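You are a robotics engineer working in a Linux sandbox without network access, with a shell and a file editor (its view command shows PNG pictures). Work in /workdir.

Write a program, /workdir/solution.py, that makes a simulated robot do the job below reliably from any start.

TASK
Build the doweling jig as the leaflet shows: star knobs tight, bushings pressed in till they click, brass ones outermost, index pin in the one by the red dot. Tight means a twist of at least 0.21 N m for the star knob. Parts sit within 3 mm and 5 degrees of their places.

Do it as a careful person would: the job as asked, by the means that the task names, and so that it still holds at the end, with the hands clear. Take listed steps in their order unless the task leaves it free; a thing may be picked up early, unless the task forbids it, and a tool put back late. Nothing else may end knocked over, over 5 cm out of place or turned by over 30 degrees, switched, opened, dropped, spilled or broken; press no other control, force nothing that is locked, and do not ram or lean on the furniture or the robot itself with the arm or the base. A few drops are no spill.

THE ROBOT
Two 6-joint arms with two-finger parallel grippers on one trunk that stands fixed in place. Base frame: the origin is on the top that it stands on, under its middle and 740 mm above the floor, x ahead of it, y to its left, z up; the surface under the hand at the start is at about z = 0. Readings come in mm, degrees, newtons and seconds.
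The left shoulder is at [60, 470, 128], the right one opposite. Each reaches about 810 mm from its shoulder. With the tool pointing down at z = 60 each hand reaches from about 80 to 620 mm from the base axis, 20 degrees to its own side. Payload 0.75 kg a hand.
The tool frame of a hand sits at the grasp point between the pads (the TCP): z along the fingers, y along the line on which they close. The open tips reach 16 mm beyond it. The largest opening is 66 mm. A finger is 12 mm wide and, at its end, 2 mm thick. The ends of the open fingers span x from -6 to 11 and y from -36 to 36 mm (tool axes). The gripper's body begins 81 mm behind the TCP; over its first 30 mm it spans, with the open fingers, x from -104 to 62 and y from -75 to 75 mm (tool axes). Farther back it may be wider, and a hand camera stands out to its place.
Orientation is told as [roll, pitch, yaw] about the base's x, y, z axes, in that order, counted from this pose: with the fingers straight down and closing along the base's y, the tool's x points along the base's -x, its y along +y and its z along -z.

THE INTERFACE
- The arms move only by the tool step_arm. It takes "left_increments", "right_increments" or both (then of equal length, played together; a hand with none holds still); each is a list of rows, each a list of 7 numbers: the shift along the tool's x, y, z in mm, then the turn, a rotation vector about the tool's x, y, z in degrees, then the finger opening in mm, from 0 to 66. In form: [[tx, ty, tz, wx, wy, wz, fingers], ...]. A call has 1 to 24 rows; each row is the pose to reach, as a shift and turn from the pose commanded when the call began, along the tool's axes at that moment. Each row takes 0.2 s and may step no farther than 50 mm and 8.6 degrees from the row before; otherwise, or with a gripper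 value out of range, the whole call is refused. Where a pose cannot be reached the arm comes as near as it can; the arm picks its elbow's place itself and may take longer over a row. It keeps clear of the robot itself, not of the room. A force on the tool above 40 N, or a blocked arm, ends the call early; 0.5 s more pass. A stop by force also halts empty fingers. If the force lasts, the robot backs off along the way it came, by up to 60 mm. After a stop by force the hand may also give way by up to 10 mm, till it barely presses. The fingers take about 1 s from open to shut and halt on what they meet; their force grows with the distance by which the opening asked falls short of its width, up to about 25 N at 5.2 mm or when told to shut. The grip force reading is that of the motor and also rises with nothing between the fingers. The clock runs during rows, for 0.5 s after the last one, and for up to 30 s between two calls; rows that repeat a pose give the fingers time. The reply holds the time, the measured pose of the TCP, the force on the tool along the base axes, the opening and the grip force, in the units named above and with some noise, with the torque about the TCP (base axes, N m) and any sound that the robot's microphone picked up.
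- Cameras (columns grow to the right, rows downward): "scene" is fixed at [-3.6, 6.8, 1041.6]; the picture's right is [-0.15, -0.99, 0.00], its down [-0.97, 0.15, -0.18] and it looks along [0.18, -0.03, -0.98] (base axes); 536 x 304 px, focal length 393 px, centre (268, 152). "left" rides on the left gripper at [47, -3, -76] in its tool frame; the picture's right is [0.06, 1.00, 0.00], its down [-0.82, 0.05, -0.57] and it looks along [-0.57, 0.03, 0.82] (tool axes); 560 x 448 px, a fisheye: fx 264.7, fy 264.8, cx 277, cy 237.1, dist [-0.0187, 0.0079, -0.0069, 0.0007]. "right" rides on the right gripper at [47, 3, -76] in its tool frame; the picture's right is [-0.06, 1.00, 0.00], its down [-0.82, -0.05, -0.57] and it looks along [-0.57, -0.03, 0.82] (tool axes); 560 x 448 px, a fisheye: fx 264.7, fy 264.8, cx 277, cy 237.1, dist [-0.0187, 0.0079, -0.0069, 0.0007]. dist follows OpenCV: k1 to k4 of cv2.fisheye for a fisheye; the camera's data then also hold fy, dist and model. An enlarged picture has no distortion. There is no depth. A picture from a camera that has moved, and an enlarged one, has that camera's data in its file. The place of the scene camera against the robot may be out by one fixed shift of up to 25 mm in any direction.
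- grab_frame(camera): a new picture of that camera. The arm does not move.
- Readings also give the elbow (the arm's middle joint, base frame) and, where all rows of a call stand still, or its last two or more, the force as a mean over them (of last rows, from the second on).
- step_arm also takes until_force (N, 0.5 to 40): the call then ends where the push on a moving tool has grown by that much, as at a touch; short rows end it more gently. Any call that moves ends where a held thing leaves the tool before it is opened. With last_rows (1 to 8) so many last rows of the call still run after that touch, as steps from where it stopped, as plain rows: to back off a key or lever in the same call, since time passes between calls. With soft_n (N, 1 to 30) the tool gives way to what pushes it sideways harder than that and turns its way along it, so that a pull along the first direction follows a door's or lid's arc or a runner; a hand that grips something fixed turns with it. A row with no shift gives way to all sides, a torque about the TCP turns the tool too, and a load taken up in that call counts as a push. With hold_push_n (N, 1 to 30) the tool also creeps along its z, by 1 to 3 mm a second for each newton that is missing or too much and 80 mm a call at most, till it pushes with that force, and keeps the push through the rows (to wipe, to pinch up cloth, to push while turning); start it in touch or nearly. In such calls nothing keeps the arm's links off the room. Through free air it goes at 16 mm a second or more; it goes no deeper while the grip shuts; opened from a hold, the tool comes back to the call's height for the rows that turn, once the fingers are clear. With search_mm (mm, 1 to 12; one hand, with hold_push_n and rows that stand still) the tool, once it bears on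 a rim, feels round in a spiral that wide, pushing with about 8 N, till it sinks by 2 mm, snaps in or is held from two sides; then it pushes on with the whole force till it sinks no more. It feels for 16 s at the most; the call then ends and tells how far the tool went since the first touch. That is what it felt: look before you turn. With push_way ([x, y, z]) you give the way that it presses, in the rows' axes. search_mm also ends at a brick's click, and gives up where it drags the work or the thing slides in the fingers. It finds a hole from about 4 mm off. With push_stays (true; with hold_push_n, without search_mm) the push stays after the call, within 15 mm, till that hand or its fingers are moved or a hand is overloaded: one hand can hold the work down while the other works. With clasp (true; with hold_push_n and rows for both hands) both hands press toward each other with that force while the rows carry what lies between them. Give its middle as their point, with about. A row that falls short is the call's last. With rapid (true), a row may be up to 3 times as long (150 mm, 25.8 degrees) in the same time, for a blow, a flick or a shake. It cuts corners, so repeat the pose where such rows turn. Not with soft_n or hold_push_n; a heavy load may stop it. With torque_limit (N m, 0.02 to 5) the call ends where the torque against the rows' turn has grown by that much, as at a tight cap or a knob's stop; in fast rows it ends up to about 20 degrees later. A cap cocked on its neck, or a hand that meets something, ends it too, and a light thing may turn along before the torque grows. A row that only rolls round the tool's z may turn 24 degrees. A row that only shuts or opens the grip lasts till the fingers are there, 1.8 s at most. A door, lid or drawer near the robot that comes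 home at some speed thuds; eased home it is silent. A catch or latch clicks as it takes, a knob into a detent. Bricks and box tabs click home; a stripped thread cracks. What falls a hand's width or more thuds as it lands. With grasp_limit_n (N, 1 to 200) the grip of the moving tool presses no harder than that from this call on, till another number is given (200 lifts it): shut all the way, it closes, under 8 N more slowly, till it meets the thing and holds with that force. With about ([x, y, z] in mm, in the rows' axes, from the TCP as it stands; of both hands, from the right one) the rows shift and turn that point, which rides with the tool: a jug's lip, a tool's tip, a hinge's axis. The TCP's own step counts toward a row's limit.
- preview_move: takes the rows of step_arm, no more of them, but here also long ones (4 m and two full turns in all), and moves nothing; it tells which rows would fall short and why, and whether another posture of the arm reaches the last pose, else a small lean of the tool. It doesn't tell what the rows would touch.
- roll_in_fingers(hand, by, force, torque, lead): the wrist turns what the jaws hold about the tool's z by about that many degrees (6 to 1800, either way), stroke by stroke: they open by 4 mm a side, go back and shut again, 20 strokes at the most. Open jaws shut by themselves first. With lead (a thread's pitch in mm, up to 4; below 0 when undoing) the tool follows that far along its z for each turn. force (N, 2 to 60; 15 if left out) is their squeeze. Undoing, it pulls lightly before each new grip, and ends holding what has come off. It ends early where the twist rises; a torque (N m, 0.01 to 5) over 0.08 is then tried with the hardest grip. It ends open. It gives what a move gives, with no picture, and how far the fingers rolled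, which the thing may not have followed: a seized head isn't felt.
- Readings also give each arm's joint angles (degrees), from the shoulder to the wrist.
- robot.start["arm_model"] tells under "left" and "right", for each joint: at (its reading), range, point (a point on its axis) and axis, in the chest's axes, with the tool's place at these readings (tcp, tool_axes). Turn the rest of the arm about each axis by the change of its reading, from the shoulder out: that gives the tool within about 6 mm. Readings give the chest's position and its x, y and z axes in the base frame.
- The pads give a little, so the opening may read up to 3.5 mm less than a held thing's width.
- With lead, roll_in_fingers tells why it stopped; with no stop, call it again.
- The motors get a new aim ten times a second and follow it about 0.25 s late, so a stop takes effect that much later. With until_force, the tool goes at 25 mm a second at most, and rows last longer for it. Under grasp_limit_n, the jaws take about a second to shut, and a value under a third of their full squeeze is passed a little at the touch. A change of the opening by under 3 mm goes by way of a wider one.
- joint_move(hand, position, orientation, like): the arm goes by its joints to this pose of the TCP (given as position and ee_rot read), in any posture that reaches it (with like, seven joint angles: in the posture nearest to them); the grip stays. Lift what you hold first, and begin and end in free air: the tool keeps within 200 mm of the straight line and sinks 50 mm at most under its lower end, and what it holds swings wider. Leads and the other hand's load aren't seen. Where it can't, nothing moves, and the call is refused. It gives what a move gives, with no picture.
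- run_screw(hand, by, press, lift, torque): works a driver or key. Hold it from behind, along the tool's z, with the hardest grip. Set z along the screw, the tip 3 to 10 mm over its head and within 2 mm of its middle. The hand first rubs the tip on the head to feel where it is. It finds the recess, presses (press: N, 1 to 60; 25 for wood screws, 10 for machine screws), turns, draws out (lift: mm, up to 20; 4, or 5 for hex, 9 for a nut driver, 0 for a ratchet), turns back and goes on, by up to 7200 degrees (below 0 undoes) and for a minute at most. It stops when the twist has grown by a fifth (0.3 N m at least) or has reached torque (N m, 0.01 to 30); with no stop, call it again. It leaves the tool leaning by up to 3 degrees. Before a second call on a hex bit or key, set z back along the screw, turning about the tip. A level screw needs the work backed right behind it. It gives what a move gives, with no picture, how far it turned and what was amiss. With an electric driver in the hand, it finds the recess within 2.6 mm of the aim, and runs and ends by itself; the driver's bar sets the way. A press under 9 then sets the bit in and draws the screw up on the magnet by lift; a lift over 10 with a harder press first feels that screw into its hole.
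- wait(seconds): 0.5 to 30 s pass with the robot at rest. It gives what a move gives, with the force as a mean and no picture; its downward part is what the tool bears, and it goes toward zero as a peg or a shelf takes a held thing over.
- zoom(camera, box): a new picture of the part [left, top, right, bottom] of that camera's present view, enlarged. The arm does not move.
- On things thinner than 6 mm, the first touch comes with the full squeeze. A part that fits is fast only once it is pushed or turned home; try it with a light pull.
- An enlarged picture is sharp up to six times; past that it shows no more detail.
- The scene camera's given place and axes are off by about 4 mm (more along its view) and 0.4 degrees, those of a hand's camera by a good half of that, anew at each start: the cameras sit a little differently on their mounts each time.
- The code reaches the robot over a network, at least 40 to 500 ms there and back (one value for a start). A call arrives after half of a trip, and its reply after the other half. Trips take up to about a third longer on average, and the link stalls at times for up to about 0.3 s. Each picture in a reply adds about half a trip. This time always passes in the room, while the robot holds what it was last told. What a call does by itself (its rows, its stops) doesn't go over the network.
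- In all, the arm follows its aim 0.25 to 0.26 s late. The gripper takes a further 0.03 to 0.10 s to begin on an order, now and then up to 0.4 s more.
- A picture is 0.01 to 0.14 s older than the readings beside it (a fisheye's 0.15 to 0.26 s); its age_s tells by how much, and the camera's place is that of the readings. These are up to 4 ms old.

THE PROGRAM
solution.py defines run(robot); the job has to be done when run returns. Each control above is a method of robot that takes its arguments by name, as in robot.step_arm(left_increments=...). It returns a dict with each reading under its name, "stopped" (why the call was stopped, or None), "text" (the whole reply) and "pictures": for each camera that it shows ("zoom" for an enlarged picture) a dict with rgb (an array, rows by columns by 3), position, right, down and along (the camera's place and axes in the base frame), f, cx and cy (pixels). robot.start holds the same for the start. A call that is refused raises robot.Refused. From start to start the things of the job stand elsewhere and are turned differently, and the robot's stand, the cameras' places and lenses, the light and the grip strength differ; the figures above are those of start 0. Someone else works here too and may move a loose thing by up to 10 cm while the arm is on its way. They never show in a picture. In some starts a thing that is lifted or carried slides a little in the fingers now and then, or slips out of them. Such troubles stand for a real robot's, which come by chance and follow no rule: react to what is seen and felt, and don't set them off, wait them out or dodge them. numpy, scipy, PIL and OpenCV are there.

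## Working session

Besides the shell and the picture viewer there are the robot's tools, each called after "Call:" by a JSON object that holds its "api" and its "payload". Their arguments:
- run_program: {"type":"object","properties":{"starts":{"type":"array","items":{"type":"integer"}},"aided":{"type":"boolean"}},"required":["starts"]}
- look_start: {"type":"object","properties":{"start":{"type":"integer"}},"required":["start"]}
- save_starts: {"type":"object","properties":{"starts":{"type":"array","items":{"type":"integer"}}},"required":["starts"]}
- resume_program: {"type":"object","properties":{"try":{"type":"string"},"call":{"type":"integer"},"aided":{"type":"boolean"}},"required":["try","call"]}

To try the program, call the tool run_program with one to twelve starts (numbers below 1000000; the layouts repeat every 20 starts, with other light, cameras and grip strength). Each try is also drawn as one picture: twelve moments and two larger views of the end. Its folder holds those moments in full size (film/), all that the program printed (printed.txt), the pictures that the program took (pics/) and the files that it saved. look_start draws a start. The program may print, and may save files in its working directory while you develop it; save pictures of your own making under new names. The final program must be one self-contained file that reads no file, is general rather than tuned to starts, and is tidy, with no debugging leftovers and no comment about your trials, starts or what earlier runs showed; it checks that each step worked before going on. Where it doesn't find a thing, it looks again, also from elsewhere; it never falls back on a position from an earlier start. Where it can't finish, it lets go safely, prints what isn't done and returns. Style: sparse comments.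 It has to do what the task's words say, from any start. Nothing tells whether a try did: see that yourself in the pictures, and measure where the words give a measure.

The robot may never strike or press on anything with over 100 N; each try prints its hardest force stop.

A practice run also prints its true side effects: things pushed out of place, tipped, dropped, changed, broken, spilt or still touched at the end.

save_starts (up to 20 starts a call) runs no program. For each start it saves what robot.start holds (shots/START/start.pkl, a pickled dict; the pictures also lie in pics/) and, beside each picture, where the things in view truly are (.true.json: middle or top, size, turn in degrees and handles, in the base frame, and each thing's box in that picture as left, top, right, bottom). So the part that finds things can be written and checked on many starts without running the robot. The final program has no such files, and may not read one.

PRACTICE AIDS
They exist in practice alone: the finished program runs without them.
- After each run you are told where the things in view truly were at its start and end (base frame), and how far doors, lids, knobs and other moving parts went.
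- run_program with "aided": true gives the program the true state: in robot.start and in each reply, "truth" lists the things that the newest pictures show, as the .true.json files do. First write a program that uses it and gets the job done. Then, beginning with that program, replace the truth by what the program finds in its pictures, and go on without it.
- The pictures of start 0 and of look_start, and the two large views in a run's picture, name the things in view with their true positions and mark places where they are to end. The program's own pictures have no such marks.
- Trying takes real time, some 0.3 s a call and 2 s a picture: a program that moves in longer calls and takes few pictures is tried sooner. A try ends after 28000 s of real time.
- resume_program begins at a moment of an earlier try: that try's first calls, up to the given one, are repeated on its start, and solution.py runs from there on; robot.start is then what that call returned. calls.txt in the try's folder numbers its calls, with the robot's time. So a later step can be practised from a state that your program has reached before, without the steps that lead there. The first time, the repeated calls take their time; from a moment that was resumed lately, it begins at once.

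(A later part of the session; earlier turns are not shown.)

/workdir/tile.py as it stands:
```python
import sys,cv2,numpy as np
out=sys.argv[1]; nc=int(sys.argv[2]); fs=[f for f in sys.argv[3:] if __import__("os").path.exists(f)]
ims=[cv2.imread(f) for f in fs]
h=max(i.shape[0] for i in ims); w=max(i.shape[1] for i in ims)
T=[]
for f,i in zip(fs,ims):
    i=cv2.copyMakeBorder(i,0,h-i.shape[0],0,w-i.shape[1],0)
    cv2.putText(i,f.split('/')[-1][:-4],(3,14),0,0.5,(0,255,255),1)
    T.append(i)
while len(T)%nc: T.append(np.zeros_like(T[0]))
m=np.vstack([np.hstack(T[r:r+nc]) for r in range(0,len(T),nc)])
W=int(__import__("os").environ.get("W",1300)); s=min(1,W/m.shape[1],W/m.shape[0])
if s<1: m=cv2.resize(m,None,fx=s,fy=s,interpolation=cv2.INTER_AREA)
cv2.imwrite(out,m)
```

Call:
{"api": "run_program", "payload": {"starts": [123,124,128,130,133,135,137,138]}}

```text
start 123: the program ran to its end; ended at 776 s after 420 calls; force stops 0; side effects: none; picture: runs/022_start123/film.png
truly, at the start (base frame, mm): beech jig fence middle [365.0, -60.0, 26.0], turned -118.0 degrees; drilled jig plate middle [215.0, 305.0, 13.0], turned 168.0 degrees; index pin middle [408.0, -249.0, 24.0], turned -15.0 degrees; thick washer middle [240.0, 205.0, 24.0], turned -90.0 degrees; thick washer middle [240.0, 155.0, 24.0], turned -90.0 degrees; brass drill bushing middle [304.0, -296.0, 35.0], turned -83.0 degrees; steel drill bushing middle [253.0, -303.0, 35.0], turned -83.0 degrees; steel drill bushing middle [272.0, -452.0, 35.0], turned -83.0 degrees; steel drill bushing middle [311.0, -346.0, 35.0], turned -83.0 degrees; steel drill bushing middle [266.0, -402.0, 35.0], turned -83.0 degrees; brass drill bushing middle [259.0, -353.0, 35.0], turned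 -83.0 degrees; star knob middle [197.0, -183.0, 12.0], turned -149.0 degrees; star knob middle [113.0, -275.0, 12.0], turned 84.0 degrees; small primed panel middle [389.0, 650.0, 78.0], turned -90.0 degrees; small primed panel middle [320.0, 650.0, 78.0], turned -90.0 degrees; bushing block middle [288.0, -374.0, 18.0], turned -83.0 degrees
truly, at the end (base frame, mm): beech jig fence middle [241.0, -42.0, 26.0], turned -156.0 degrees; drilled jig plate middle [247.0, -52.0, 36.0], turned 24.0 degrees; index pin middle [180.0, -99.0, 44.0], turned -20.0 degrees; thick washer middle [143.0, -85.0, 44.0], turned 4.0 degrees; thick washer middle [341.0, 2.0, 44.0], turned -72.0 degrees; brass drill bushing middle [180.0, -100.0, 41.0], turned -87.0 degrees; steel drill bushing middle [268.0, -60.0, 41.0], turned -40.0 degrees; steel drill bushing middle [210.0, -87.0, 41.0], turned -21.0 degrees; steel drill bushing middle [297.0, -47.0, 41.0], turned -46.0 degrees; steel drill bushing middle [239.0, -73.0, 41.0], turned -45.0 degrees; brass drill bushing middle [326.0, -34.0, 41.0], turned -60.0 degrees; star knob middle [340.0, 3.0, 58.0], turned 90.0 degrees; star knob middle [143.0, -86.0, 58.0], turned -17.0 degrees; bushing block middle [290.0, -373.0, 18.0], turned -83.0 degrees; small primed panel middle [320.0, 650.0, 78.0], turned -90.0 degrees; small primed panel middle [389.0, 650.0, 78.0], turned -90.0 degrees
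#419 The jig is built.
#420 sim 776 s real 1125 s cpu 45 s

start 124: the program ran to its end; ended at 1131 s after 502 calls; force stops 0; side effects: none; picture: runs/022_start124/film.png
truly, at the start (base frame, mm): beech jig fence middle [191.0, 17.0, 26.0], turned -112.0 degrees; drilled jig plate middle [287.0, 370.0, 13.0], turned -77.0 degrees; index pin middle [329.0, -264.0, 24.0], turned -19.0 degrees; thick washer middle [140.0, 305.0, 24.0], turned -90.0 degrees; thick washer middle [140.0, 255.0, 24.0], turned -90.0 degrees; brass drill bushing middle [240.0, -160.0, 35.0], turned -89.0 degrees; steel drill bushing middle [188.0, -160.0, 35.0], turned -89.0 degrees; steel drill bushing middle [189.0, -310.0, 35.0], turned -89.0 degrees; steel drill bushing middle [240.0, -210.0, 35.0], turned -89.0 degrees; steel drill bushing middle [189.0, -260.0, 35.0], turned -89.0 degrees; brass drill bushing middle [188.0, -210.0, 35.0], turned -89.0 degrees; star knob middle [65.0, -129.0, 12.0], turned -166.0 degrees; star knob middle [92.0, -262.0, 12.0], turned -144.0 degrees; leaflet middle [448.0, -4.0, 133.0], turned -95.0 degrees; bushing block middle [214.0, -235.0, 18.0], turned -89.0 degrees
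truly, at the end (base frame, mm): beech jig fence middle [193.0, 19.0, 26.0], turned -32.0 degrees; drilled jig plate middle [188.0, 10.0, 36.0], turned -32.0 degrees; index pin middle [31.0, -184.0, 7.0], turned 129.0 degrees; thick washer middle [102.0, 76.0, 44.0], turned -111.0 degrees; thick washer middle [284.0, -38.0, 44.0], turned -98.0 degrees; brass drill bushing middle [111.0, 38.0, 41.0], turned -71.0 degrees; steel drill bushing middle [165.0, 4.0, 41.0], turned -85.0 degrees; steel drill bushing middle [138.0, 21.0, 41.0], turned -62.0 degrees; steel drill bushing middle [220.0, -29.0, 41.0], turned -83.0 degrees; steel drill bushing middle [193.0, -12.0, 41.0], turned -86.0 degrees; brass drill bushing middle [247.0, -46.0, 41.0], turned -113.0 degrees; star knob middle [285.0, -38.0, 58.0], turned 94.0 degrees; star knob middle [102.0, 76.0, 58.0], turned 23.0 degrees; bushing block middle [214.0, -234.0, 18.0], turned -90.0 degrees; small primed panel middle [289.0, 750.0, 78.0], turned -90.0 degrees; small primed panel middle [220.0, 750.0, 78.0], turned -90.0 degrees
#138 Trying again: the star knob is not where it was.
#430 Trying again: the index pin has slipped in the fingers.
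#440 Trying again: the index pin is not where it was.
#450 Trying again: the index pin is not where it was.
#460 Trying again: the index pin is not where it was.
#470 Trying again: the index pin is not where it was.
#480 Trying again: the index pin is not where it was.
#490 Trying again: the index pin is not where it was.
#500 Stopped: the index pin is not where it was. Not done: index pin.
#502 sim 1131 s real 1557 s cpu 96 s

start 128: the program ran to its end; ended at 918 s after 481 calls; force stops 0; side effects: none; picture: runs/022_start128/film.png
truly, at the start (base frame, mm): beech jig fence middle [351.0, -80.0, 26.0], turned 81.0 degrees; drilled jig plate middle [164.0, 208.0, 11.0], turned 163.0 degrees; index pin middle [381.0, -414.0, 29.0], turned -84.0 degrees; thick washer middle [240.0, 105.0, 24.0], turned -90.0 degrees; thick washer middle [240.0, 55.0, 24.0], turned -90.0 degrees; brass drill bushing middle [371.0, -315.0, 35.0], turned -84.0 degrees; steel drill bushing middle [319.0, -320.0, 35.0], turned -84.0 degrees; steel drill bushing middle [334.0, -470.0, 35.0], turned -84.0 degrees; steel drill bushing middle [376.0, -365.0, 35.0], turned -84.0 degrees; steel drill bushing middle [329.0, -420.0, 35.0], turned -84.0 degrees; brass drill bushing middle [324.0, -370.0, 35.0], turned -84.0 degrees; star knob middle [225.0, -254.0, 12.0], turned -7.0 degrees; star knob middle [204.0, -509.0, 12.0], turned -55.0 degrees; small primed panel middle [390.0, 550.0, 78.0], turned -90.0 degrees; small primed panel middle [320.0, 550.0, 78.0], turned -90.0 degrees; bushing block middle [353.0, -392.0, 18.0], turned -84.0 degrees
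truly, at the end (base frame, mm): beech jig fence middle [230.0, -69.0, 26.0], turned 9.0 degrees; drilled jig plate middle [232.0, -80.0, 36.0], turned 9.0 degrees; index pin middle [155.0, -108.0, 44.0], turned 39.0 degrees; thick washer middle [123.0, -86.0, 44.0], turned -125.0 degrees; thick washer middle [337.0, -53.0, 44.0], turned -102.0 degrees; brass drill bushing middle [155.0, -108.0, 41.0], turned 5.0 degrees; steel drill bushing middle [219.0, -99.0, 41.0], turned -48.0 degrees; steel drill bushing middle [187.0, -103.0, 41.0], turned -22.0 degrees; steel drill bushing middle [282.0, -89.0, 41.0], turned -55.0 degrees; steel drill bushing middle [250.0, -94.0, 41.0], turned -21.0 degrees; brass drill bushing middle [314.0, -84.0, 41.0], turned -56.0 degrees; star knob middle [337.0, -53.0, 58.0], turned -160.0 degrees; star knob middle [123.0, -86.0, 58.0], turned -79.0 degrees; small primed panel middle [320.0, 550.0, 78.0], turned -90.0 degrees; bushing block middle [355.0, -391.0, 18.0], turned -83.0 degrees; small primed panel middle [390.0, 550.0, 78.0], turned -90.0 degrees
#85 Trying again: the plate did not go in.
#103 Trying again: the plate did not go in.
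#229 Trying again: the right arm fell short of [ 202. -507.   60.].
#246 Trying again: the star knob has slid in the fingers.
#472 Trying again: the index pin sticks.
#480 The jig is built.
#481 sim 918 s real 1273 s cpu 48 s

start 130: the program ran to its end; ended at 830 s after 448 calls; force stops 0; side effects: none; picture: runs/022_start130/film.png
truly, at the start (base frame, mm): beech jig fence middle [323.0, 127.0, 26.0], turned -89.0 degrees; drilled jig plate middle [211.0, 274.0, 16.0], turned -90.0 degrees; index pin middle [414.0, -318.0, 24.0], turned 146.0 degrees; thick washer middle [140.0, 255.0, 24.0], turned -90.0 degrees; thick washer middle [140.0, 205.0, 24.0], turned -90.0 degrees; brass drill bushing middle [234.0, -152.0, 35.0], turned -63.0 degrees; steel drill bushing middle [188.0, -176.0, 35.0], turned -63.0 degrees; steel drill bushing middle [256.0, -309.0, 35.0], turned -63.0 degrees; steel drill bushing middle [257.0, -196.0, 35.0], turned -63.0 degrees; steel drill bushing middle [234.0, -265.0, 35.0], turned -63.0 degrees; brass drill bushing middle [211.0, -220.0, 35.0], turned -63.0 degrees; star knob middle [54.0, -155.0, 12.0], turned -175.0 degrees; star knob middle [96.0, -251.0, 12.0], turned -13.0 degrees; leaflet middle [475.0, 102.0, 133.0], turned -92.0 degrees; bushing block middle [245.0, -230.0, 18.0], turned -63.0 degrees
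truly, at the end (base frame, mm): beech jig fence middle [206.0, -51.0, 26.0], turned -163.0 degrees; drilled jig plate middle [209.0, -62.0, 36.0], turned 17.0 degrees; index pin middle [137.0, -100.0, 44.0], turned -120.0 degrees; thick washer middle [103.0, -83.0, 44.0], turned -111.0 degrees; thick washer middle [309.0, -20.0, 44.0], turned -94.0 degrees; brass drill bushing middle [137.0, -101.0, 41.0], turned 8.0 degrees; steel drill bushing middle [229.0, -73.0, 41.0], turned -73.0 degrees; steel drill bushing middle [167.0, -91.0, 41.0], turned -38.0 degrees; steel drill bushing middle [259.0, -64.0, 41.0], turned -49.0 degrees; steel drill bushing middle [198.0, -82.0, 41.0], turned -49.0 degrees; brass drill bushing middle [290.0, -54.0, 41.0], turned -48.0 degrees; star knob middle [103.0, -83.0, 58.0], turned -96.0 degrees; star knob middle [309.0, -19.0, 58.0], turned -151.0 degrees; bushing block middle [246.0, -231.0, 18.0], turned -63.0 degrees; small primed panel middle [290.0, 700.0, 78.0], turned -90.0 degrees; small primed panel middle [220.0, 700.0, 78.0], turned -90.0 degrees
#429 Trying again: the index pin did not go in.
#447 The jig is built.
#448 sim 830 s real 1213 s cpu 42 s

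start 133: the program ran to its end; ended at 790 s after 405 calls; force stops 1, the hardest at 54 N; side effects: none; picture: runs/022_start133/film.png
truly, at the start (base frame, mm): beech jig fence middle [145.0, -3.0, 26.0], turned -98.0 degrees; drilled jig plate middle [254.0, 283.0, 16.0], turned 73.0 degrees; index pin middle [301.0, -276.0, 29.0], turned -98.0 degrees; thick washer middle [140.0, 205.0, 24.0], turned -90.0 degrees; thick washer middle [140.0, 155.0, 24.0], turned -90.0 degrees; brass drill bushing middle [314.0, -177.0, 35.0], turned -98.0 degrees; steel drill bushing middle [263.0, -170.0, 35.0], turned -98.0 degrees; steel drill bushing middle [243.0, -319.0, 35.0], turned -98.0 degrees; steel drill bushing middle [307.0, -226.0, 35.0], turned -98.0 degrees; steel drill bushing middle [249.0, -269.0, 35.0], turned -98.0 degrees; brass drill bushing middle [256.0, -220.0, 35.0], turned -98.0 degrees; star knob middle [64.0, -197.0, 12.0], turned -82.0 degrees; star knob middle [172.0, -236.0, 12.0], turned -6.0 degrees; leaflet middle [473.0, 26.0, 133.0], turned -85.0 degrees; bushing block middle [278.0, -248.0, 18.0], turned -98.0 degrees
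truly, at the end (base frame, mm): beech jig fence middle [325.0, 283.0, 30.0], turned -86.0 degrees; drilled jig plate middle [340.0, 285.0, 27.0], turned 95.0 degrees; index pin middle [301.0, -276.0, 29.0], turned -98.0 degrees; thick washer middle [331.0, 392.0, 40.0], turned -34.0 degrees; brass drill bushing middle [314.0, -177.0, 35.0], turned -98.0 degrees; steel drill bushing middle [263.0, -170.0, 35.0], turned -98.0 degrees; steel drill bushing middle [243.0, -319.0, 35.0], turned -98.0 degrees; steel drill bushing middle [307.0, -226.0, 35.0], turned -98.0 degrees; steel drill bushing middle [249.0, -269.0, 35.0], turned -98.0 degrees; brass drill bushing middle [256.0, -220.0, 35.0], turned -98.0 degrees; star knob middle [64.0, -197.0, 12.0], turned -82.0 degrees; star knob middle [343.0, 393.0, 49.0], turned 94.0 degrees; bushing block middle [278.0, -248.0, 18.0], turned -98.0 degrees; small primed panel middle [289.0, 650.0, 78.0], turned -90.0 degrees; small primed panel middle [220.0, 650.0, 78.0], turned -90.0 degrees; leaflet middle [518.0, 720.0, 133.0], turned -90.0 degrees
#58 Trying again: the plate lies otherwise than it seemed.
#82 Trying again: the plate did not go in.
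#100 Trying again: the plate did not go in.
#235 Trying again: the star knob has left the stud.
#253 Trying again: the star knob has slid in the fingers.
#258 Trying again: the left arm stopped in row 7 (left hand): the force on the tool passed its limit at 54 N (the readings are from after the stop); the commanded pose is now the measured one.
#272 Trying again: the plate is not where it was.
#305 Trying again: the fence is nowhere to be seen.
#336 Trying again: the fence is nowhere to be seen.
#367 Trying again: the fence is nowhere to be seen.
#398 Stopped: the fence is nowhere to be seen. Not done: star knob, star knob, steel bushing, steel bushing, steel bushing, steel bushing, brass bushing, brass bushing, index pin.
#405 sim 790 s real 1772 s cpu 53 s

start 135: the program ran to its end; ended at 1067 s after 463 calls; force stops 0; side effects: none; picture: runs/022_start135/film.png
truly, at the start (base frame, mm): beech jig fence middle [261.0, -92.0, 26.0], turned -173.0 degrees; drilled jig plate middle [358.0, 317.0, 11.0], turned -102.0 degrees; index pin middle [473.0, -265.0, 24.0], turned 172.0 degrees; thick washer middle [190.0, 305.0, 24.0], turned -90.0 degrees; thick washer middle [190.0, 255.0, 24.0], turned -90.0 degrees; brass drill bushing middle [296.0, -185.0, 35.0], turned -90.0 degrees; steel drill bushing middle [244.0, -185.0, 35.0], turned -90.0 degrees; steel drill bushing middle [244.0, -335.0, 35.0], turned -90.0 degrees; steel drill bushing middle [296.0, -235.0, 35.0], turned -90.0 degrees; steel drill bushing middle [244.0, -285.0, 35.0], turned -90.0 degrees; brass drill bushing middle [244.0, -235.0, 35.0], turned -90.0 degrees; star knob middle [-8.0, -112.0, 12.0], turned -62.0 degrees; star knob middle [148.0, -269.0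, 12.0], turned -78.0 degrees; leaflet middle [555.0, 44.0, 133.0], turned -92.0 degrees; bushing block middle [270.0, -260.0, 18.0], turned -90.0 degrees
truly, at the end (base frame, mm): beech jig fence middle [215.0, -45.0, 26.0], turned -162.0 degrees; drilled jig plate middle [218.0, -55.0, 36.0], turned 18.0 degrees; index pin middle [147.0, -95.0, 44.0], turned -64.0 degrees; thick washer middle [112.0, -78.0, 44.0], turned -132.0 degrees; thick washer middle [318.0, -11.0, 44.0], turned -86.0 degrees; brass drill bushing middle [147.0, -95.0, 41.0], turned -118.0 degrees; steel drill bushing middle [238.0, -66.0, 41.0], turned -96.0 degrees; steel drill bushing middle [208.0, -75.0, 41.0], turned -50.0 degrees; steel drill bushing middle [269.0, -56.0, 41.0], turned -72.0 degrees; steel drill bushing middle [177.0, -85.0, 41.0], turned -57.0 degrees; brass drill bushing middle [299.0, -46.0, 41.0], turned -72.0 degrees; star knob middle [112.0, -78.0, 58.0], turned -149.0 degrees; star knob middle [318.0, -12.0, 58.0], turned 150.0 degrees; bushing block middle [271.0, -260.0, 18.0], turned -91.0 degrees
#181 Trying again: the star knob is not where it was.
#293 Trying again: the steel bushing did not go in.
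#462 The jig is built.
#463 sim 1067 s real 1436 s cpu 58 s

start 137: the program ran to its end; ended at 835 s after 437 calls; force stops 0; side effects: none; picture: runs/022_start137/film.png
truly, at the start (base frame, mm): beech jig fence middle [292.0, -57.0, 26.0], turned 95.0 degrees; drilled jig plate middle [189.0, 336.0, 14.0], turned -10.0 degrees; index pin middle [380.0, -347.0, 24.0], turned -96.0 degrees; thick washer middle [190.0, 255.0, 24.0], turned -90.0 degrees; thick washer middle [190.0, 205.0, 24.0], turned -90.0 degrees; brass drill bushing middle [268.0, -250.0, 35.0], turned -83.0 degrees; steel drill bushing middle [217.0, -256.0, 35.0], turned -83.0 degrees; steel drill bushing middle [234.0, -405.0, 35.0], turned -83.0 degrees; steel drill bushing middle [274.0, -299.0, 35.0], turned -83.0 degrees; steel drill bushing middle [228.0, -355.0, 35.0], turned -83.0 degrees; brass drill bushing middle [222.0, -305.0, 35.0], turned -83.0 degrees; star knob middle [190.0, -63.0, 12.0], turned -126.0 degrees; star knob middle [86.0, -274.0, 12.0], turned 118.0 degrees; small primed panel middle [340.0, 700.0, 78.0], turned -90.0 degrees; small primed panel middle [270.0, 700.0, 78.0], turned -90.0 degrees; bushing block middle [251.0, -327.0, 18.0], turned -83.0 degrees
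truly, at the end (base frame, mm): beech jig fence middle [236.0, 18.0, 26.0], turned 163.0 degrees; drilled jig plate middle [232.0, 8.0, 36.0], turned -17.0 degrees; index pin middle [151.0, 15.0, 44.0], turned -37.0 degrees; thick washer middle [132.0, 49.0, 44.0], turned -97.0 degrees; thick washer middle [339.0, -13.0, 44.0], turned -89.0 degrees; brass drill bushing middle [151.0, 15.0, 41.0], turned -47.0 degrees; steel drill bushing middle [212.0, -3.0, 41.0], turned -62.0 degrees; steel drill bushing middle [182.0, 6.0, 41.0], turned -36.0 degrees; steel drill bushing middle [274.0, -22.0, 41.0], turned -57.0 degrees; steel drill bushing middle [243.0, -12.0, 41.0], turned -41.0 degrees; brass drill bushing middle [304.0, -31.0, 41.0], turned -77.0 degrees; star knob middle [339.0, -13.0, 58.0], turned 93.0 degrees; star knob middle [132.0, 49.0, 58.0], turned -98.0 degrees; bushing block middle [250.0, -326.0, 18.0], turned -83.0 degrees; small primed panel middle [340.0, 700.0, 78.0], turned -90.0 degrees; small primed panel middle [270.0, 700.0, 78.0], turned -90.0 degrees
#82 Trying again: the plate has slid in the fingers.
#355 Trying again: the steel bushing did not go in.
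#436 The jig is built.
#437 sim 835 s real 1167 s cpu 44 s

start 138: the program ran to its end; ended at 890 s after 456 calls; force stops 1, the hardest at 58 N; side effects: none; picture: runs/022_start138/film.png
truly, at the start (base frame, mm): beech jig fence middle [259.0, -19.0, 26.0], turned -117.0 degrees; drilled jig plate middle [274.0, 311.0, 15.0], turned -73.0 degrees; index pin middle [322.0, -179.0, 24.0], turned 81.0 degrees; thick washer middle [140.0, 305.0, 24.0], turned -90.0 degrees; thick washer middle [140.0, 255.0, 24.0], turned -90.0 degrees; brass drill bushing middle [238.0, -197.0, 35.0], turned -90.0 degrees; steel drill bushing middle [186.0, -197.0, 35.0], turned -90.0 degrees; steel drill bushing middle [185.0, -347.0, 35.0], turned -90.0 degrees; steel drill bushing middle [238.0, -247.0, 35.0], turned -90.0 degrees; steel drill bushing middle [186.0, -297.0, 35.0], turned -90.0 degrees; brass drill bushing middle [186.0, -247.0, 35.0], turned -90.0 degrees; star knob middle [105.0, -336.0, 12.0], turned -82.0 degrees; bushing block middle [212.0, -272.0, 18.0], turned -90.0 degrees; small primed panel middle [290.0, 750.0, 78.0], turned -90.0 degrees; small primed panel middle [220.0, 750.0, 78.0], turned -90.0 degrees; leaflet middle [519.0, 820.0, 133.0], turned -90.0 degrees
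truly, at the end (base frame, mm): beech jig fence middle [341.0, -305.0, 18.0], turned 84.0 degrees; drilled jig plate middle [351.0, -306.0, 29.0], turned -96.0 degrees; index pin middle [315.0, -202.0, 8.0], turned 172.0 degrees; thick washer middle [348.0, -415.0, 17.0], turned 84.0 degrees; brass drill bushing middle [240.0, -197.0, 35.0], turned -86.0 degrees; steel drill bushing middle [189.0, -196.0, 35.0], turned -91.0 degrees; steel drill bushing middle [185.0, -346.0, 35.0], turned -92.0 degrees; steel drill bushing middle [240.0, -248.0, 35.0], turned -91.0 degrees; steel drill bushing middle [187.0, -296.0, 35.0], turned -91.0 degrees; brass drill bushing middle [188.0, -246.0, 35.0], turned -91.0 degrees; star knob middle [363.0, -416.0, 18.0], turned -96.0 degrees; bushing block middle [213.0, -272.0, 18.0], turned -91.0 degrees; small primed panel middle [290.0, 750.0, 78.0], turned -90.0 degrees; small primed panel middle [220.0, 750.0, 78.0], turned -90.0 degrees
#131 Trying again: the washer sticks.
#215 Trying again: the star knob has left the stud.
#312 Trying again: the star knob did not take the thread.
#343 Trying again: the star knob has left the stud.
#363 Trying again: the star knob has slid in the fingers.
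#369 Trying again: the right arm stopped in row 7 (right hand): the force on the tool passed its limit at 58 N (the readings are from after the stop); the commanded pose is now the measured one.
#387 Trying again: the plate is not where it was.
#418 Trying again: the fence is nowhere to be seen.
#449 Stopped: the fence is nowhere to be seen. Not done: star knob, star knob, steel bushing, steel bushing, steel bushing, steel bushing, brass bushing, brass bushing, index pin.
#456 sim 890 s real 1792 s cpu 54 s
```

```bash
cd /workdir; cat jl.py; awk '/== step 5/,/== step 7/' runs/022_start133/detail.txt | cut -c1-190 | head -90
```

```text
import pickle,sys,numpy as np
np.set_printoptions(suppress=True,linewidth=200,precision=2)
run,a,b=sys.argv[1],int(sys.argv[2]),int(sys.argv[3]); base=int(sys.argv[4]) if sys.argv[4:] else 0
L=pickle.load(open(f'runs/{run}/log.pkl','rb')); prev={}
for i,(n,k,e) in enumerate(L):
    i+=base
    if 'left_position' not in e: continue
    if a<=i<=b and n=='step_arm':
        s='left' if 'left_increments' in k else 'right'; r=k[s+'_increments']
        q=np.array(e[s+'_joint angles'])[[0,1,3,4,5,6]]
        print(i,s[0],len(r),'cmd',np.array(r[-1]).round(1),'q',q,'p',e[s+'_position'],'F',e[s+'_contact_force'],'Mz',e[s+'_moment'][2],'w',e[s+'_gripper_width'],(e['stopped'] or '')[:40])
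 == step 5 fit_knob call 173 t 303
  #176 match star knob ok  q0.78 n250 s2 / q0.78 n250 s1 [ 0.4  0.2 -0.4]
  #182 match star knob ok  q0.80 n236 s0 / q0.80 n236 s0 [-0.1 -0.1 -0. ] grip [0.5 0.  0. ] tilt 0.3
  #185 match plate ok  q0.97 n164 s10 [-1.   1.5  1.2]
  #187 match star knob ok  q0.91 n226 s1 [-0.  -0.   0.1] grip [ 0.3  0.2 -0.1] tilt 0.1
  #187 match plate ok  q0.96 n79 s2 [-0.1 -0.   0. ]
  #192 aimed [0.9 0.7 3.5] [0.4 0.8 0.1] F [ 1.7  2.5 -0.6] w 28.8
  #193 dipped [ 0.9  0.8 -2.1] [0.2 0.4 0.1] F [-4.8 -8.8  3.6] w 28.8
  #194 match star knob ok  q0.89 n246 s2 [-0.2 -0.2 -0.1] grip [ 0.   0.2 -0. ] tilt 0.1
   stroke 146 [320.9  -0.9  74. ] twist 0.06 [-3.6 -6.1  4.1]
   regrip [321.5  -0.3  74.8] 28.8 idle 0.02 [1.1 2.2 1. ]
   stroke 266 [320.3  -0.3  74.4] twist 0.07 [-2.1 -3.   0.3]
   regrip [320.2  -0.1  75.1] 28.8 idle 0.01 [-0.9 -1.8  0.8]
   stroke 385 [321.4  -0.4  74.7] twist 0.03 [-0.6 -1.4 -0.3]
   regrip [321.6   0.6  76.2] 28.8 idle 0.0 [ 1.   0.9 -0.4]
   stroke 505 [320.8   0.2  76. ] twist 0.04 [ 7.2 11.6  3.7]
   regrip [321.3   1.1  76.6] 28.8 idle 0.01 [-1.5 -2.   0.2]
   stroke 626 [321.7  -0.4  76.5] twist 0.04 [-3.6 -6.3  0.4]
   regrip [322.2  -0.1  76.9] 28.8 idle 0.03 [1.3 1.1 0.3]
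   stroke 745 [321.2  -0.2  76.8] twist 0.06 [5.8 8.8 0.5]
   regrip [321.1   0.2  77.7] 28.8 idle 0.05 [-2.2 -3.5  0.1]
   stroke 865 [321.8  -0.6  78.1] twist 0.02 [-0.7 -2.9  0.2]
   regrip [322.1   0.1  79.5] 28.8 idle 0.06 [-0.6  0.5  1.1]
   stroke 985 [321.6  -0.1  79.4] twist 0.06 [-1.4 -2.9 -0.4]
   regrip [322.1   0.1  81. ] 28.8 idle 0.02 [0.4 0.7 0.1]
   stroke 1104 [321.7   0.   80.7] twist 0.04 [ 7.3 11.9  3.9]
   regrip [321.9   0.5  82.5] 28.8 idle 0.05 [ 1.2  0.8 -0.2]
   stroke 1224 [321.7   0.3  82.2] twist 0.03 [ 6.9 10.5  2.7]
   regrip [321.5   0.7  83.5] 28.8 idle 0.01 [ -6.9 -10.9  -1. ]
   stroke 1344 [322.    0.3  83.4] twist 0.06 [-3.5 -6.8 -0.2]
   regrip [322.3   0.9  84.5] 28.8 idle 0.01 [-1.4 -1.3 -0.7]
   stroke 1464 [321.7   0.5  83. ] twist 0.08 [ 2.7  4.4 13.2]
   regrip [322.3   1.6  84.4] 28.8 idle 0.0 [5.5 8.6 1.5]
   stroke 1584 [321.7   1.2  82.8] twist 0.06 [-1.  -1.1 11.3]
   regrip [323.2   2.1  86.5] 0.0 idle 0.01 [-0.3 -1.2 -0.2]
Trying again: the star knob has left the stud.
  #242 trial star knob q0.50 n169 s5
  #242 trial star knob q0.78 n166 s0
  #242 trial star knob q0.78 n166 s4
  #244 match star knob ok  q0.78 n251 s2 / q0.78 n252 s1 [ 0.3 -0.5  0. ]
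  #249 match star knob ok  q0.89 n233 s3 [ 0.2 -0.4  0. ] grip [ 0.6 -0.2  0.3] tilt 3.0
  #251 match plate ok  q0.37 n200 s3 / q0.50 n203 s10 [ 5.8 -7.2  0.1]
  #253 match star knob ok  q0.33 n220 s3 / q0.79 n222 s5 [ 0.1 -0.9 -1.1] grip [-0.1 -0.5  1.4] tilt 8.1
Trying again: the star knob has slid in the fingers.
  #257 match star knob ok  q0.79 n249 s5 / q0.78 n249 s0 [ 0.  -0.  -0.3] grip [-0.1 -0.5  1.7] tilt 8.3
  #258 step_arm STOP: stopped in row 7 (left hand): the force on the tool passed its limit at 54 N (the readings are from after the stop); the
Trying again: the left arm stopped in row 7 (left hand): the force on the tool passed its limit at 54 N (the readings are from after the stop); the commanded pose is now the measured one.
  #263 trial star knob q0.74 n173 s6
  #263 trial star knob q0.56 n182 s6
  #263 trial star knob q0.29 n151 s10
  #265 match star knob ok  q0.70 n259 s6 / q0.72 n259 s4 [ 0.5 -0.3  0.1]
  #270 match star knob ok  q0.91 n244 s1 [ 0.2 -0.5 -0. ] grip [-0.1  0.1 -0.2] tilt 1.2
  #272 match plate BAD q0.23 n165 s0 / q0.25 n191 s1 [0. 0. 0.]
Trying again: the plate is not where it was.
  #285 trial plate q0.36 n174 s1
  #285 trial plate q0.28 n174 s1
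  #289 trial plate q0.34 n160 s1
  #289 trial plate q0.32 n151 s1
  #291 trial plate q0.28 n171 s0
  #291 trial plate q0.31 n171 s0
Trying again: the fence is nowhere to be seen.
  #310 trial plate q0.31 n195 s2
  #310 trial plate q0.28 n191 s2
  #316 trial plate q0.37 n174 s1
  #316 trial plate q0.29 n174 s1
  #320 trial plate q0.44 n168 s2
  #320 trial plate q0.34 n165 s1
Trying again: the fence is nowhere to be seen.
  #341 trial plate q0.32 n198 s2
  #341 trial plate q0.28 n197 s2
  #343 trial plate q0.40 n162 s2
  #343 trial plate q0.37 n164 s1
  #347 trial plate q0.32 n174 s1
  #347 trial plate q0.30 n174 s1
Trying again: the fence is nowhere to be seen.
  #372 trial plate q0.29 n193 s2
  #372 trial plate q0.30 n197 s2
  #378 trial plate q0.33 n174 s1
  #378 trial plate q0.33 n174 s1
  #382 trial plate q0.43 n168 s3
  #382 trial plate q0.41 n163 s3
Stopped: the fence is nowhere to be seen. Not done: star knob, star knob, steel bushing, steel bushing, steel bushing, steel bushing, brass bushing, brass bushing, index pin.
sim 790 s real 1772 s cpu 53 s
```

```bash
cd /workdir; awk '/== step 5/,/== step 7/' runs/022_start138/detail.txt | cut -c1-190 | head -130
```

```text
 == step 5 fit_knob call 150 t 279
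  #153 match star knob ok  q0.58 n284 s6 / q0.59 n278 s11 [-0.2 -0.3 -0.6]
  #163 match star knob ok  q0.88 n217 s2 [-0.8  0.8 -0.5] grip [ 4.6 -0.1  1.1] tilt 8.0
  #165 match star knob ok  q0.58 n215 s3 / q0.95 n217 s1 [ 0.3  0.1 -2.5] grip [3.9 0.  3.5] tilt 8.2
  #170 match star knob ok  q0.75 n251 s1 / q0.75 n251 s1 [0.1 0.4 0.1]
  #172 match star knob ok  q0.73 n250 s3 / q0.73 n250 s3 [ 0.1 -0.1 -0.4]
  #182 match star knob ok  q0.88 n244 s2 [-0.5  1.3  0.3] grip [ 0.  0. -0.] tilt 0.1
  #185 match plate ok  q0.95 n180 s2 [0.4 0.9 0.3]
  #187 match star knob ok  q0.89 n237 s0 [-0. -0.  0.] grip [-0.1  0.1 -0. ] tilt 0.2
  #187 match plate ok  q0.96 n79 s3 [0.1 0.  0.2]
  #192 aimed [0.4 0.9 3.4] [ 0.2  0.6 -0.1] F [-1.2 -2.7 -2.8] w 28.9
  #193 dipped [ 0.8  0.8 -1.7] [-0.   0.3 -0.1] F [-5.9 -9.3  3.4] w 28.9
  #194 match star knob ok  q0.88 n255 s2 [-0.2 -0.2 -0.1] grip [-0.4  0.1  0. ] tilt 0.3
   stroke 146 [328.9  -0.8  74.6] twist 0.05 [-2.  -5.8  5.2]
   regrip [329.4  -0.1  76.4] 28.9 idle 0.02 [-0.3 -0.8  0.5]
   stroke 266 [328.9  -0.4  76.8] twist 0.07 [-1.3 -2.6  1.1]
   regrip [329.4   0.6  78.8] 28.9 idle 0.03 [-0.1  0.8 -0.5]
   stroke 385 [328.9   0.1  78.5] twist 0.02 [2.1 2.8 0.1]
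   regrip [329.6   0.8  80.5] 28.9 idle 0.01 [-4.8 -9.1  0.5]
   stroke 506 [329.1  -0.1  80.3] twist 0.06 [-2.4 -5.1  0.4]
   regrip [329.6   0.4  81.7] 28.9 idle 0.01 [-4.1 -8.4 -0.2]
   stroke 625 [329.6  -0.1  81.5] twist 0.05 [-1.1 -2.  -0.4]
   regrip [330.4   0.5  83.8] 28.9 idle 0.02 [ 6.2 11.5  2.8]
   stroke 745 [329.2   0.2  83.5] twist 0.05 [ -7.7 -15.2  -0.1]
   regrip [329.6   1.1  85.1] 28.9 idle 0.06 [2.9 6.1 0.4]
   stroke 864 [329.7   0.7  84.7] twist 0.07 [-0.6 -0.6  0.1]
   regrip [333.1   0.8  89.3] 0.0 idle 0.0 [ 6.9 13.3  5.2]
Trying again: the star knob has left the stud.
  #222 trial star knob q0.75 n138 s12
  #222 trial star knob q0.75 n138 s4
  #222 trial star knob q0.75 n138 s8
  #225 match star knob ok  q0.64 n252 s1 / q0.71 n251 s16 [-0.2  0.6  0.1]
  #232 match star knob ok  q0.84 n253 s2 / q0.84 n253 s1 [-0.2  0.   0.3] grip [-0.4  0.3  0.9] tilt 2.1
  #235 match plate ok  q0.50 n193 s14 / q0.54 n233 s3 [-0.3 -5.5  0.4]
  #237 match star knob ok  q0.89 n238 s27 / q0.88 n238 s0 [-0.2 -0.2 -0.7] grip [-0.8  0.4  1.7] tilt 1.7
  #237 match plate ok  q0.64 n89 s6 [ 0.8 -0.  -0.2]
  #243 aimed [-1.   1.6  3.1] [-0.   0.3  0.2] F [-3.6 -7.1 -3.3] w 28.9
  #244 dipped [ 1.1  0.  -3.8] [-0.4 -0.3  0.5] F [ -7.3 -13.7  -0.1] w 28.9
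  #245 match star knob ok  q0.87 n259 s3 / q0.87 n259 s0 [-0.1 -0.  -0.2] grip [-0.9  0.3  1.9] tilt 2.0
   stroke 144 [333.4 -14.1  73.4] twist 0.08 [-0.6 -1.9  5.2]
   regrip [334.4 -13.9  74.7] 28.9 idle 0.01 [ 8.2 15.   5.3]
   stroke 264 [332.6 -13.9  74.9] twist 0.02 [0.5 2.6 1.3]
   regrip [333.  -14.6  75.4] 28.9 idle 0.03 [-2.7 -5.7  0.1]
   stroke 384 [334.  -14.4  75.1] twist 0.06 [ 7.  12.3  2.1]
   regrip [334.4 -14.4  75.3] 28.9 idle 0.0 [3.3 6.1 0.3]
   stroke 504 [333.6 -14.7  75.4] twist 0.10 [-3.8 -6.   0.6]
   regrip [334.  -15.2  75.5] 28.9 idle 0.01 [-0.1  0.   0. ]
   stroke 624 [334.2 -15.1  75.5] twist 0.08 [-1.8 -5.  -0.1]
   regrip [335.6 -15.3  76.5] 28.9 idle 0.01 [2.1 6.  0.6]
   stroke 744 [333.4 -14.4  76.4] twist 0.05 [ 5.3 11.1  3.4]
   regrip [334.8 -14.9  76.5] 28.9 idle 0.03 [3.9 5.8 0.5]
   stroke 863 [334.6 -14.8  76.3] twist 0.08 [ 8.4 15.6  5.7]
   regrip [335.5 -15.2  77.8] 28.9 idle 0.01 [5.1 7.4 3.6]
  #267 step_arm STOP: stopped in row 7 (right hand): the torque grew by the amount asked; the commanded pose is now the measured one
   stroke 982 [334.3 -14.7  77.6] twist 0.13 [ -7.5 -12.    0.7]
   regrip [334.5 -15.   77. ] 28.9 idle 0.02 [-0.7 -0.9 -0.1]
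   step 0.17 [-4.9 -9.5 11.6] [334.5 -14.8  76.7]
   step 0.23 [-2.4 -3.9 12.8] [334.5 -14.8  76.6]
   step 0.24 [ 6.3 10.1 17.8] [334.5 -14.7  76.5]
   step 0.24 [ 5.1  6.9 20.5] [334.5 -14.5  76.2]
   step 0.29 [ 5.1  8.3 19.3] [334.5 -14.4  76. ]
   step 0.29 [ 2.1  2.5 17.7] [334.5 -14.4  75.9]
   step 0.34 [ 2.4  3.4 18.3] [334.5 -14.4  75.8]
   step 0.29 [-3.5 -7.  17.2] [334.5 -14.9  75.3]
   step 0.38 [-1.9 -6.9 17.1] [334.6 -14.6  74.8]
   tight after 1000
   regrip [334.4 -15.4  72.4] 28.9 idle 0.02 [-3.8 -6.9  0.7]
   regrip [334.9 -15.8  73.1] 28.9 idle 0.03 [-1.5 -0.8  1. ]
   regrip [335.1 -14.4  73. ] 28.9 idle 0.02 [-3.2 -5.4  0. ]
   regrip [335.5 -14.7  73.4] 28.9 idle 0.0 [3.3 5.2 1.1]
   regrip [335.2 -14.   73.9] 28.9 idle 0.02 [-0.6 -1.8  0.5]
   regrip [335.4 -14.   73.5] 28.9 idle 0.04 [-3.3 -7.3 -0.9]
   regrip [335.4 -14.   73.7] 28.9 idle 0.01 [3.2 6.7 1. ]
   regrip [335.7 -14.7  74.6] 28.9 idle 0.08 [5.3 8.7 4.2]
   regrip [335.9 -13.7  74.5] 28.9 idle 0.01 [ 6.  12.4  4.5]
   regrip [336.4 -13.6  75.9] 28.9 idle 0.0 [ -5.6 -10.8   0.2]
Trying again: the star knob did not take the thread.
  #316 match plate ok  q0.51 n156 s0 / q0.56 n178 s3 [0.1 0.  0.2]
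  #318 match star knob ok  q0.54 n236 s17 / q0.86 n236 s1 [ 0.2  0.3 -1.4] grip [-0.5  0.2  3.2] tilt 3.4
  #318 match plate BAD q0.42 n90 s11 [0. 0. 0.]
  #323 aimed [0.4 0.3 5.2] [-0.2  1.8  0.1] F [-4.1 -6.4 -6.2] w 28.9
  #324 dipped [ 1.2 -0.1 -2. ] [-0.3  1.   0.3] F [-0.2 -2.   2.5] w 28.9
  #325 match star knob ok  q0.83 n256 s0 / q0.83 n256 s0 [ 0.   0.  -0.1] grip [-0.5  0.2  3.3] tilt 3.3
   stroke 145 [332.5 -12.6  76.4] twist 0.10 [4.7 8.4 6. ]
   regrip [333.2 -11.8  78.6] 28.9 idle 0.06 [-1.3 -3.4  0. ]
   stroke 265 [331.9 -11.3  79.1] twist 0.07 [-4.7 -7.6 -0.4]
   regrip [332.3 -10.5  80.5] 28.9 idle 0.06 [3.1 4.  0.7]
   stroke 385 [331.7 -10.2  80.5] twist 0.06 [ 6.1 11.1  1.4]
   regrip [331.7  -9.9  82.1] 28.9 idle 0.01 [-2.4 -5.4  0.3]
   stroke 505 [331.6  -9.5  82. ] twist 0.07 [ 2.6  2.  -0.3]
   regrip [332.1  -8.8  83.2] 28.9 idle 0.01 [-0.9 -2.3 -0.4]
   stroke 625 [330.8  -8.4  83.6] twist 0.02 [ 3.7  7.  -0.3]
   regrip [331.1  -7.4  85.4] 28.9 idle 0.04 [1.5 3.7 0.6]
   stroke 744 [331.2  -7.5  85.8] twist 0.05 [ -6.2 -10.7  -0.8]
   regrip [331.6  -5.6  89.6] 0.0 idle 0.01 [4.4 7.5 1. ]
Trying again: the star knob has left the stud.
  #348 trial star knob q0.66 n156 s6
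  #348 trial star knob q0.66 n145 s1
  #348 trial star knob q0.81 n139 s6
  #351 match star knob ok  q0.65 n251 s1 / q0.65 n251 s1 [-0.3 -0.2 -0. ]
  #358 match star knob ok  q0.83 n249 s0 / q0.83 n249 s0 [-0.3  0.3  0.2] grip [-0.5  0.1 -1.7] tilt 0.7
  #361 match plate ok  q0.39 n195 s2 / q0.52 n184 s3 [0.9 1.  0.1]
  #363 match star knob ok  q0.43 n238 s7 / q0.81 n240 s9 [ 0.  -0.7 -1.4] grip [-0.9  0.7 -0.3] tilt 4.2
Trying again: the star knob has slid in the fingers.
  #368 match star knob ok  q0.40 n247 s12 / q0.79 n259 s6 [ 1.3  0.2 -0.8] grip [-2.1  0.2  0.6] tilt 9.7
  #369 step_arm STOP: stopped in row 7 (right hand): the force on the tool passed its limit at 58 N (the readings are from after the stop); th
Trying again: the right arm stopped in row 7 (right hand): the force on the tool passed its limit at 58 N (the readings are from after the stop); the commanded pose is now the measured one.
  #374 trial star knob q0.78 n171 s7
  #374 trial star knob q0.66 n183 s7
  #374 trial star knob q0.54 n165 s12
  #376 match star knob ok  q0.71 n257 s6 / q0.71 n256 s5 [ 0.3 -0.2  0.2]
  #384 match star knob ok  q0.78 n245 s1 / q0.78 n245 s0 [ 0.1  0.3 -0.3] grip [-0.   0.2 -0.3] tilt 1.4
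  #387 match plate BAD q0.24 n187 s2 / q0.41 n232 s7 [0. 0. 0.]
Trying again: the plate is not where it was.
  #396 trial plate q0.46 n175 s0
  #396 trial plate q0.48 n176 s0
  #398 trial plate q0.47 n178 s2
  #398 trial plate q0.39 n175 s2
Trying again: the fence is nowhere to be seen.
  #423 trial plate q0.41 n200 s0
  #423 trial plate q0.42 n201 s0
  #427 trial plate q0.44 n174 s0
  #427 trial plate q0.43 n178 s0
  #429 trial plate q0.42 n173 s0
  #429 trial plate q0.39 n175 s0
Stopped: the fence is nowhere to be seen. Not done: star knob, star knob, steel bushing, steel bushing, steel bushing, steel bushing, brass bushing, brass bushing, index pin.
sim 890 s real 1792 s cpu 54 s
```

```bash
cd /workdir; awk '/== step 13/,0' runs/022_start124/detail.txt | cut -c1-170 | awk '/trial/{n++; if(match($0,/q0\.[0-9]+/)){q=substr($0,RSTART+1,4); if(q>0.42) print}; next} {print}' | head -50; ls runs/022_start124/fit04[23]*
```

```text
 == step 13 fit_loose call 405 t 891
  #408 match index pin ok  q0.94 n238 s18 / q0.95 n238 s17 [-0.1  0.5 -0.1]
  #413 match index pin ok  q0.82 n251 s1 / q0.82 n251 s1 [ 0.8  0.5 -0.3] grip [2.9 0.1 3.9] tilt 0.5
  #416 match plate ok  q0.92 n145 s1 [ 0.1 -0.2 -0.5]
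  #418 match index pin ok  q0.92 n168 s1 [-0.  -0.   0.1] grip [2.9 0.1 3.8] tilt 0.4
  #418 match plate ok  q0.99 n178 s4 [-0.1 -0.1  0.6]
  #423 aimed [-0.8 -0.8  6.8] [-0.4 -0.4  0.2] F [-1.6 -9.3 -3.6] w 13.7
  #424 dipped [-1.3 -1.4  0.1] [-0.5  0.4  0.1] F [ -2.  -13.    4.9] w 13.7
  #425 wiggled [-3.1 -0.9 -2.4] [-0.4  0.4 -0.4] F [-0.4  1.4  5.9] w 13.7
  #426 down [-0.1  4.7  9.7] [ 0.1 -1.4  0.3] F [-0.1  5.4 16.7] w 13.7
  #427 match index pin BAD q0.20 n162 s0 / q0.36 n219 s15 [0. 0. 0.] grip [2.9 0.1 3.8] tilt 0.4
  #427 match index pin BAD q0.20 n162 s0 / q0.44 n208 s5 [0. 0. 0.] grip [2.9 0.1 3.8] tilt 0.4
Trying again: the index pin has slipped in the fingers.
  #438 trial index pin q0.48 n93 s9
  #438 trial index pin q0.52 n96 s1
  #438 trial index pin q0.52 n93 s8
  #440 match index pin BAD q0.43 n207 s2 / q0.42 n207 s1 [0. 0. 0.]
Trying again: the index pin is not where it was.
  #448 trial index pin q0.44 n87 s10
  #448 trial index pin q0.53 n96 s2
  #448 trial index pin q0.48 n93 s8
  #450 match index pin BAD q0.44 n208 s3 / q0.45 n207 s2 [0. 0. 0.]
Trying again: the index pin is not where it was.
  #458 trial index pin q0.45 n93 s3
  #458 trial index pin q0.54 n90 s15
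  #458 trial index pin q0.53 n90 s19
  #458 trial index pin q0.56 n95 s1
  #458 trial index pin q0.57 n95 s8
  #460 match index pin BAD q0.43 n206 s2 / q0.43 n206 s1 [0. 0. 0.]
Trying again: the index pin is not where it was.
  #468 trial index pin q0.48 n88 s12
  #468 trial index pin q0.56 n92 s2
  #468 trial index pin q0.55 n92 s9
  #470 match index pin BAD q0.43 n211 s8 / q0.43 n211 s5 [0. 0. 0.]
Trying again: the index pin is not where it was.
  #478 trial index pin q0.53 n93 s2
  #478 trial index pin q0.51 n91 s7
  #480 match index pin BAD q0.33 n207 s2 / q0.33 n207 s1 [0. 0. 0.]
Trying again: the index pin is not where it was.
  #488 trial index pin q0.53 n88 s14
  #488 trial index pin q0.52 n92 s1
  #488 trial index pin q0.45 n92 s7
  #490 match index pin BAD q0.44 n206 s2 / q0.95 n191 s98 [0. 0. 0.]
Trying again: the index pin is not where it was.
  #498 trial index pin q0.45 n49 s4
  #498 trial index pin q0.49 n92 s1
  #498 trial index pin q0.47 n92 s6
  #500 match index pin BAD q0.44 n204 s2 / q0.44 n204 s1 [0. 0. 0.]
Stopped: the index pin is not where it was. Not done: index pin.
sim 1131 s real 1557 s cpu 96 s
runs/022_start124/fit0427.jpg
runs/022_start124/fit0438.jpg
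```

```bash
cd /workdir; for s in 123 124 128 130 135 137; do echo $s; grep -E "stroke|tight after" runs/022_start$s/detail.txt | sed -E 's/.*stroke ([0-9]+) \[ *([-0-9.]+) +([-0-9.]+) +([-0-9.]+) *\].*/\4/' | tr '\n' ' '; echo; done
```

```text
123
73.8 73.8 74.6 74.2 74.2 72.5 73.4    tight after 1719 75.3 75.2 74.8 74.8 74.9 74.2 73.8 73.2    tight after 1722 
124
74.9 75. 75. 75.2 75.4 75.4 75.5 75.7 75.8 75.5 75.7 75.2 74.8 74.    tight after 1712 74.2 75.1 75.5 76.1 77.7 76.9 76.7 76.3 75.5 75.4    tight after 1717 
128
74.4 74.4 74.9 76.9 79.1 77.6 77.6    tight after 1714 73.6 73.5 73.6 73.4 73.2 72.1 71.1    tight after 1728 
130
74.3 74.4 75.1 75.4 75.8 76.5 77.2 78.2 79.8 80.6 81.1 80.8 81.3 80.2    tight after 1716 73.6 73.5 73.6 73.5 73.6 73.6 73.5 73.6 73.7 74. 74.3 73.9 73.7 73.5    tight after 1717 
135
74.9 74.9 74.5 74.3 74. 71.8 73.5    tight after 1715 74.9 75.2 75.1 75. 74.9 75. 75.2 74.3 72.9 72.8    tight after 1716 
137
72.2 72.2 72.2 72.5 72.4 72.7 72.6    tight after 1713 76.1 75.6 75.3 74.5 74.3 73.9 72.7 72.4 71.5 71.5    tight after 1715 
```

```bash
cd /workdir; R=runs/022_start124; W=1600 python tile.py /tmp/a.png 3 $R/fit0418.jpg $R/fit0427.jpg $R/fit0438.jpg $R/fit0440.jpg $R/fit0490.jpg $R/fit0500.jpg; python jl.py 022_start124 417 430
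```

```text
417 r 6 cmd [-0.7 -3.2  0.4  0.2 -2.7  0.2  0. ] q [81.6 33.8 63.   3.6 85.9  0.3] p [121.2, 31.4, 110.3] F [2.3, 20.7, 0.7] Mz 0.03 w 13.7 
419 r 5 cmd [-1.4  1.5  6.3 -0.5  0.7  0.2  0. ] q [81.6 33.7 63.1  4.  86.2  0.3] p [119.7, 30.2, 110.4] F [-1.7, -10.7, -3.1] Mz 0.0 w 13.7 
420 r 5 cmd [ 0.1 -0.3  0.2  0.2  0.   0.1  0. ] q [81.6 33.7 63.1  4.  86.1  0.3] p [119.8, 30.7, 110.6] F [-0.1, -3.1, -1.1] Mz 0.02 w 13.7 
421 r 5 cmd [ 0.  -0.  -0.2  0.  -0.  -0.   0. ] q [81.6 33.7 63.   4.  85.4  0.3] p [120.4, 33.1, 110.3] F [1.4, 6.8, 0.4] Mz 0.01 w 13.7 
422 r 5 cmd [ 0.9  0.4  0.1 -0.3  0.3 -0.   0. ] q [81.6 33.7 63.   4.1 85.6  0.3] p [119.9, 32.5, 110.7] F [0.9, 3.5, -1.3] Mz 0.0 w 13.7 
423 r 5 cmd [ 0.  -0.2 -0.3  0.2  0.   0.   0. ] q [81.6 33.7 63.   4.1 86.1  0.3] p [119.5, 30.7, 110.9] F [-1.6, -9.3, -3.6] Mz 0.02 w 13.7 
424 r 6 cmd [ 0.8 -1.2 18.6  0.   2.3  0.2  0. ] q [81.7 34.4 63.   4.  86.2  0.3] p [119.2, 30.8, 104.3] F [-2.0, -13.0, 4.9] Mz 0.05 w 13.7 
425 r 23 cmd [ 1.1 -1.1  0.8  0.4  0.2 -0.4  0. ] q [81.9 34.7 63.   4.  85.9 -0.1] p [117.4, 31.3, 101.8] F [-0.4, 1.4, 5.9] Mz 0.0 w 13.7 
426 r 12 cmd [-3.5 -2.9 29.2  0.2 -0.7  0.8  0. ] q [81.8 35.1 65.8  3.6 80.9  0.5] p [120.3, 36.2, 83.2] F [-0.1, 5.4, 16.7] Mz 0.01 w 13.7 
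428 r 17 cmd [233.8  49.9  -8.4   1.3   0.4 -10.2   0. ] q [ 93.1  -6.6 124.    3.1  65.4   1. ] p [35.2, -189.6, 95.5] F [0.5, -0.1, 2.2] Mz 0.01 w 12.0 
429 r 12 cmd [-2.4 -4.5 44.9  0.3 -0.   0.4  0. ] q [ 92.9  -1.6 128.1   3.   56.5   0.6] p [37.0, -189.0, 51.5] F [0.4, 1.7, 6.4] Mz 0.08 w 12.0 
430 r 3 cmd [-3.5  0.9 -4.9 -0.1 -0.7 -0.2 25.5] q [ 92.9  -1.6 128.2   3.   56.4   0.8] p [36.9, -188.7, 51.4] F [0.5, -1.6, -2.6] Mz -0.06 w 25.9 
```

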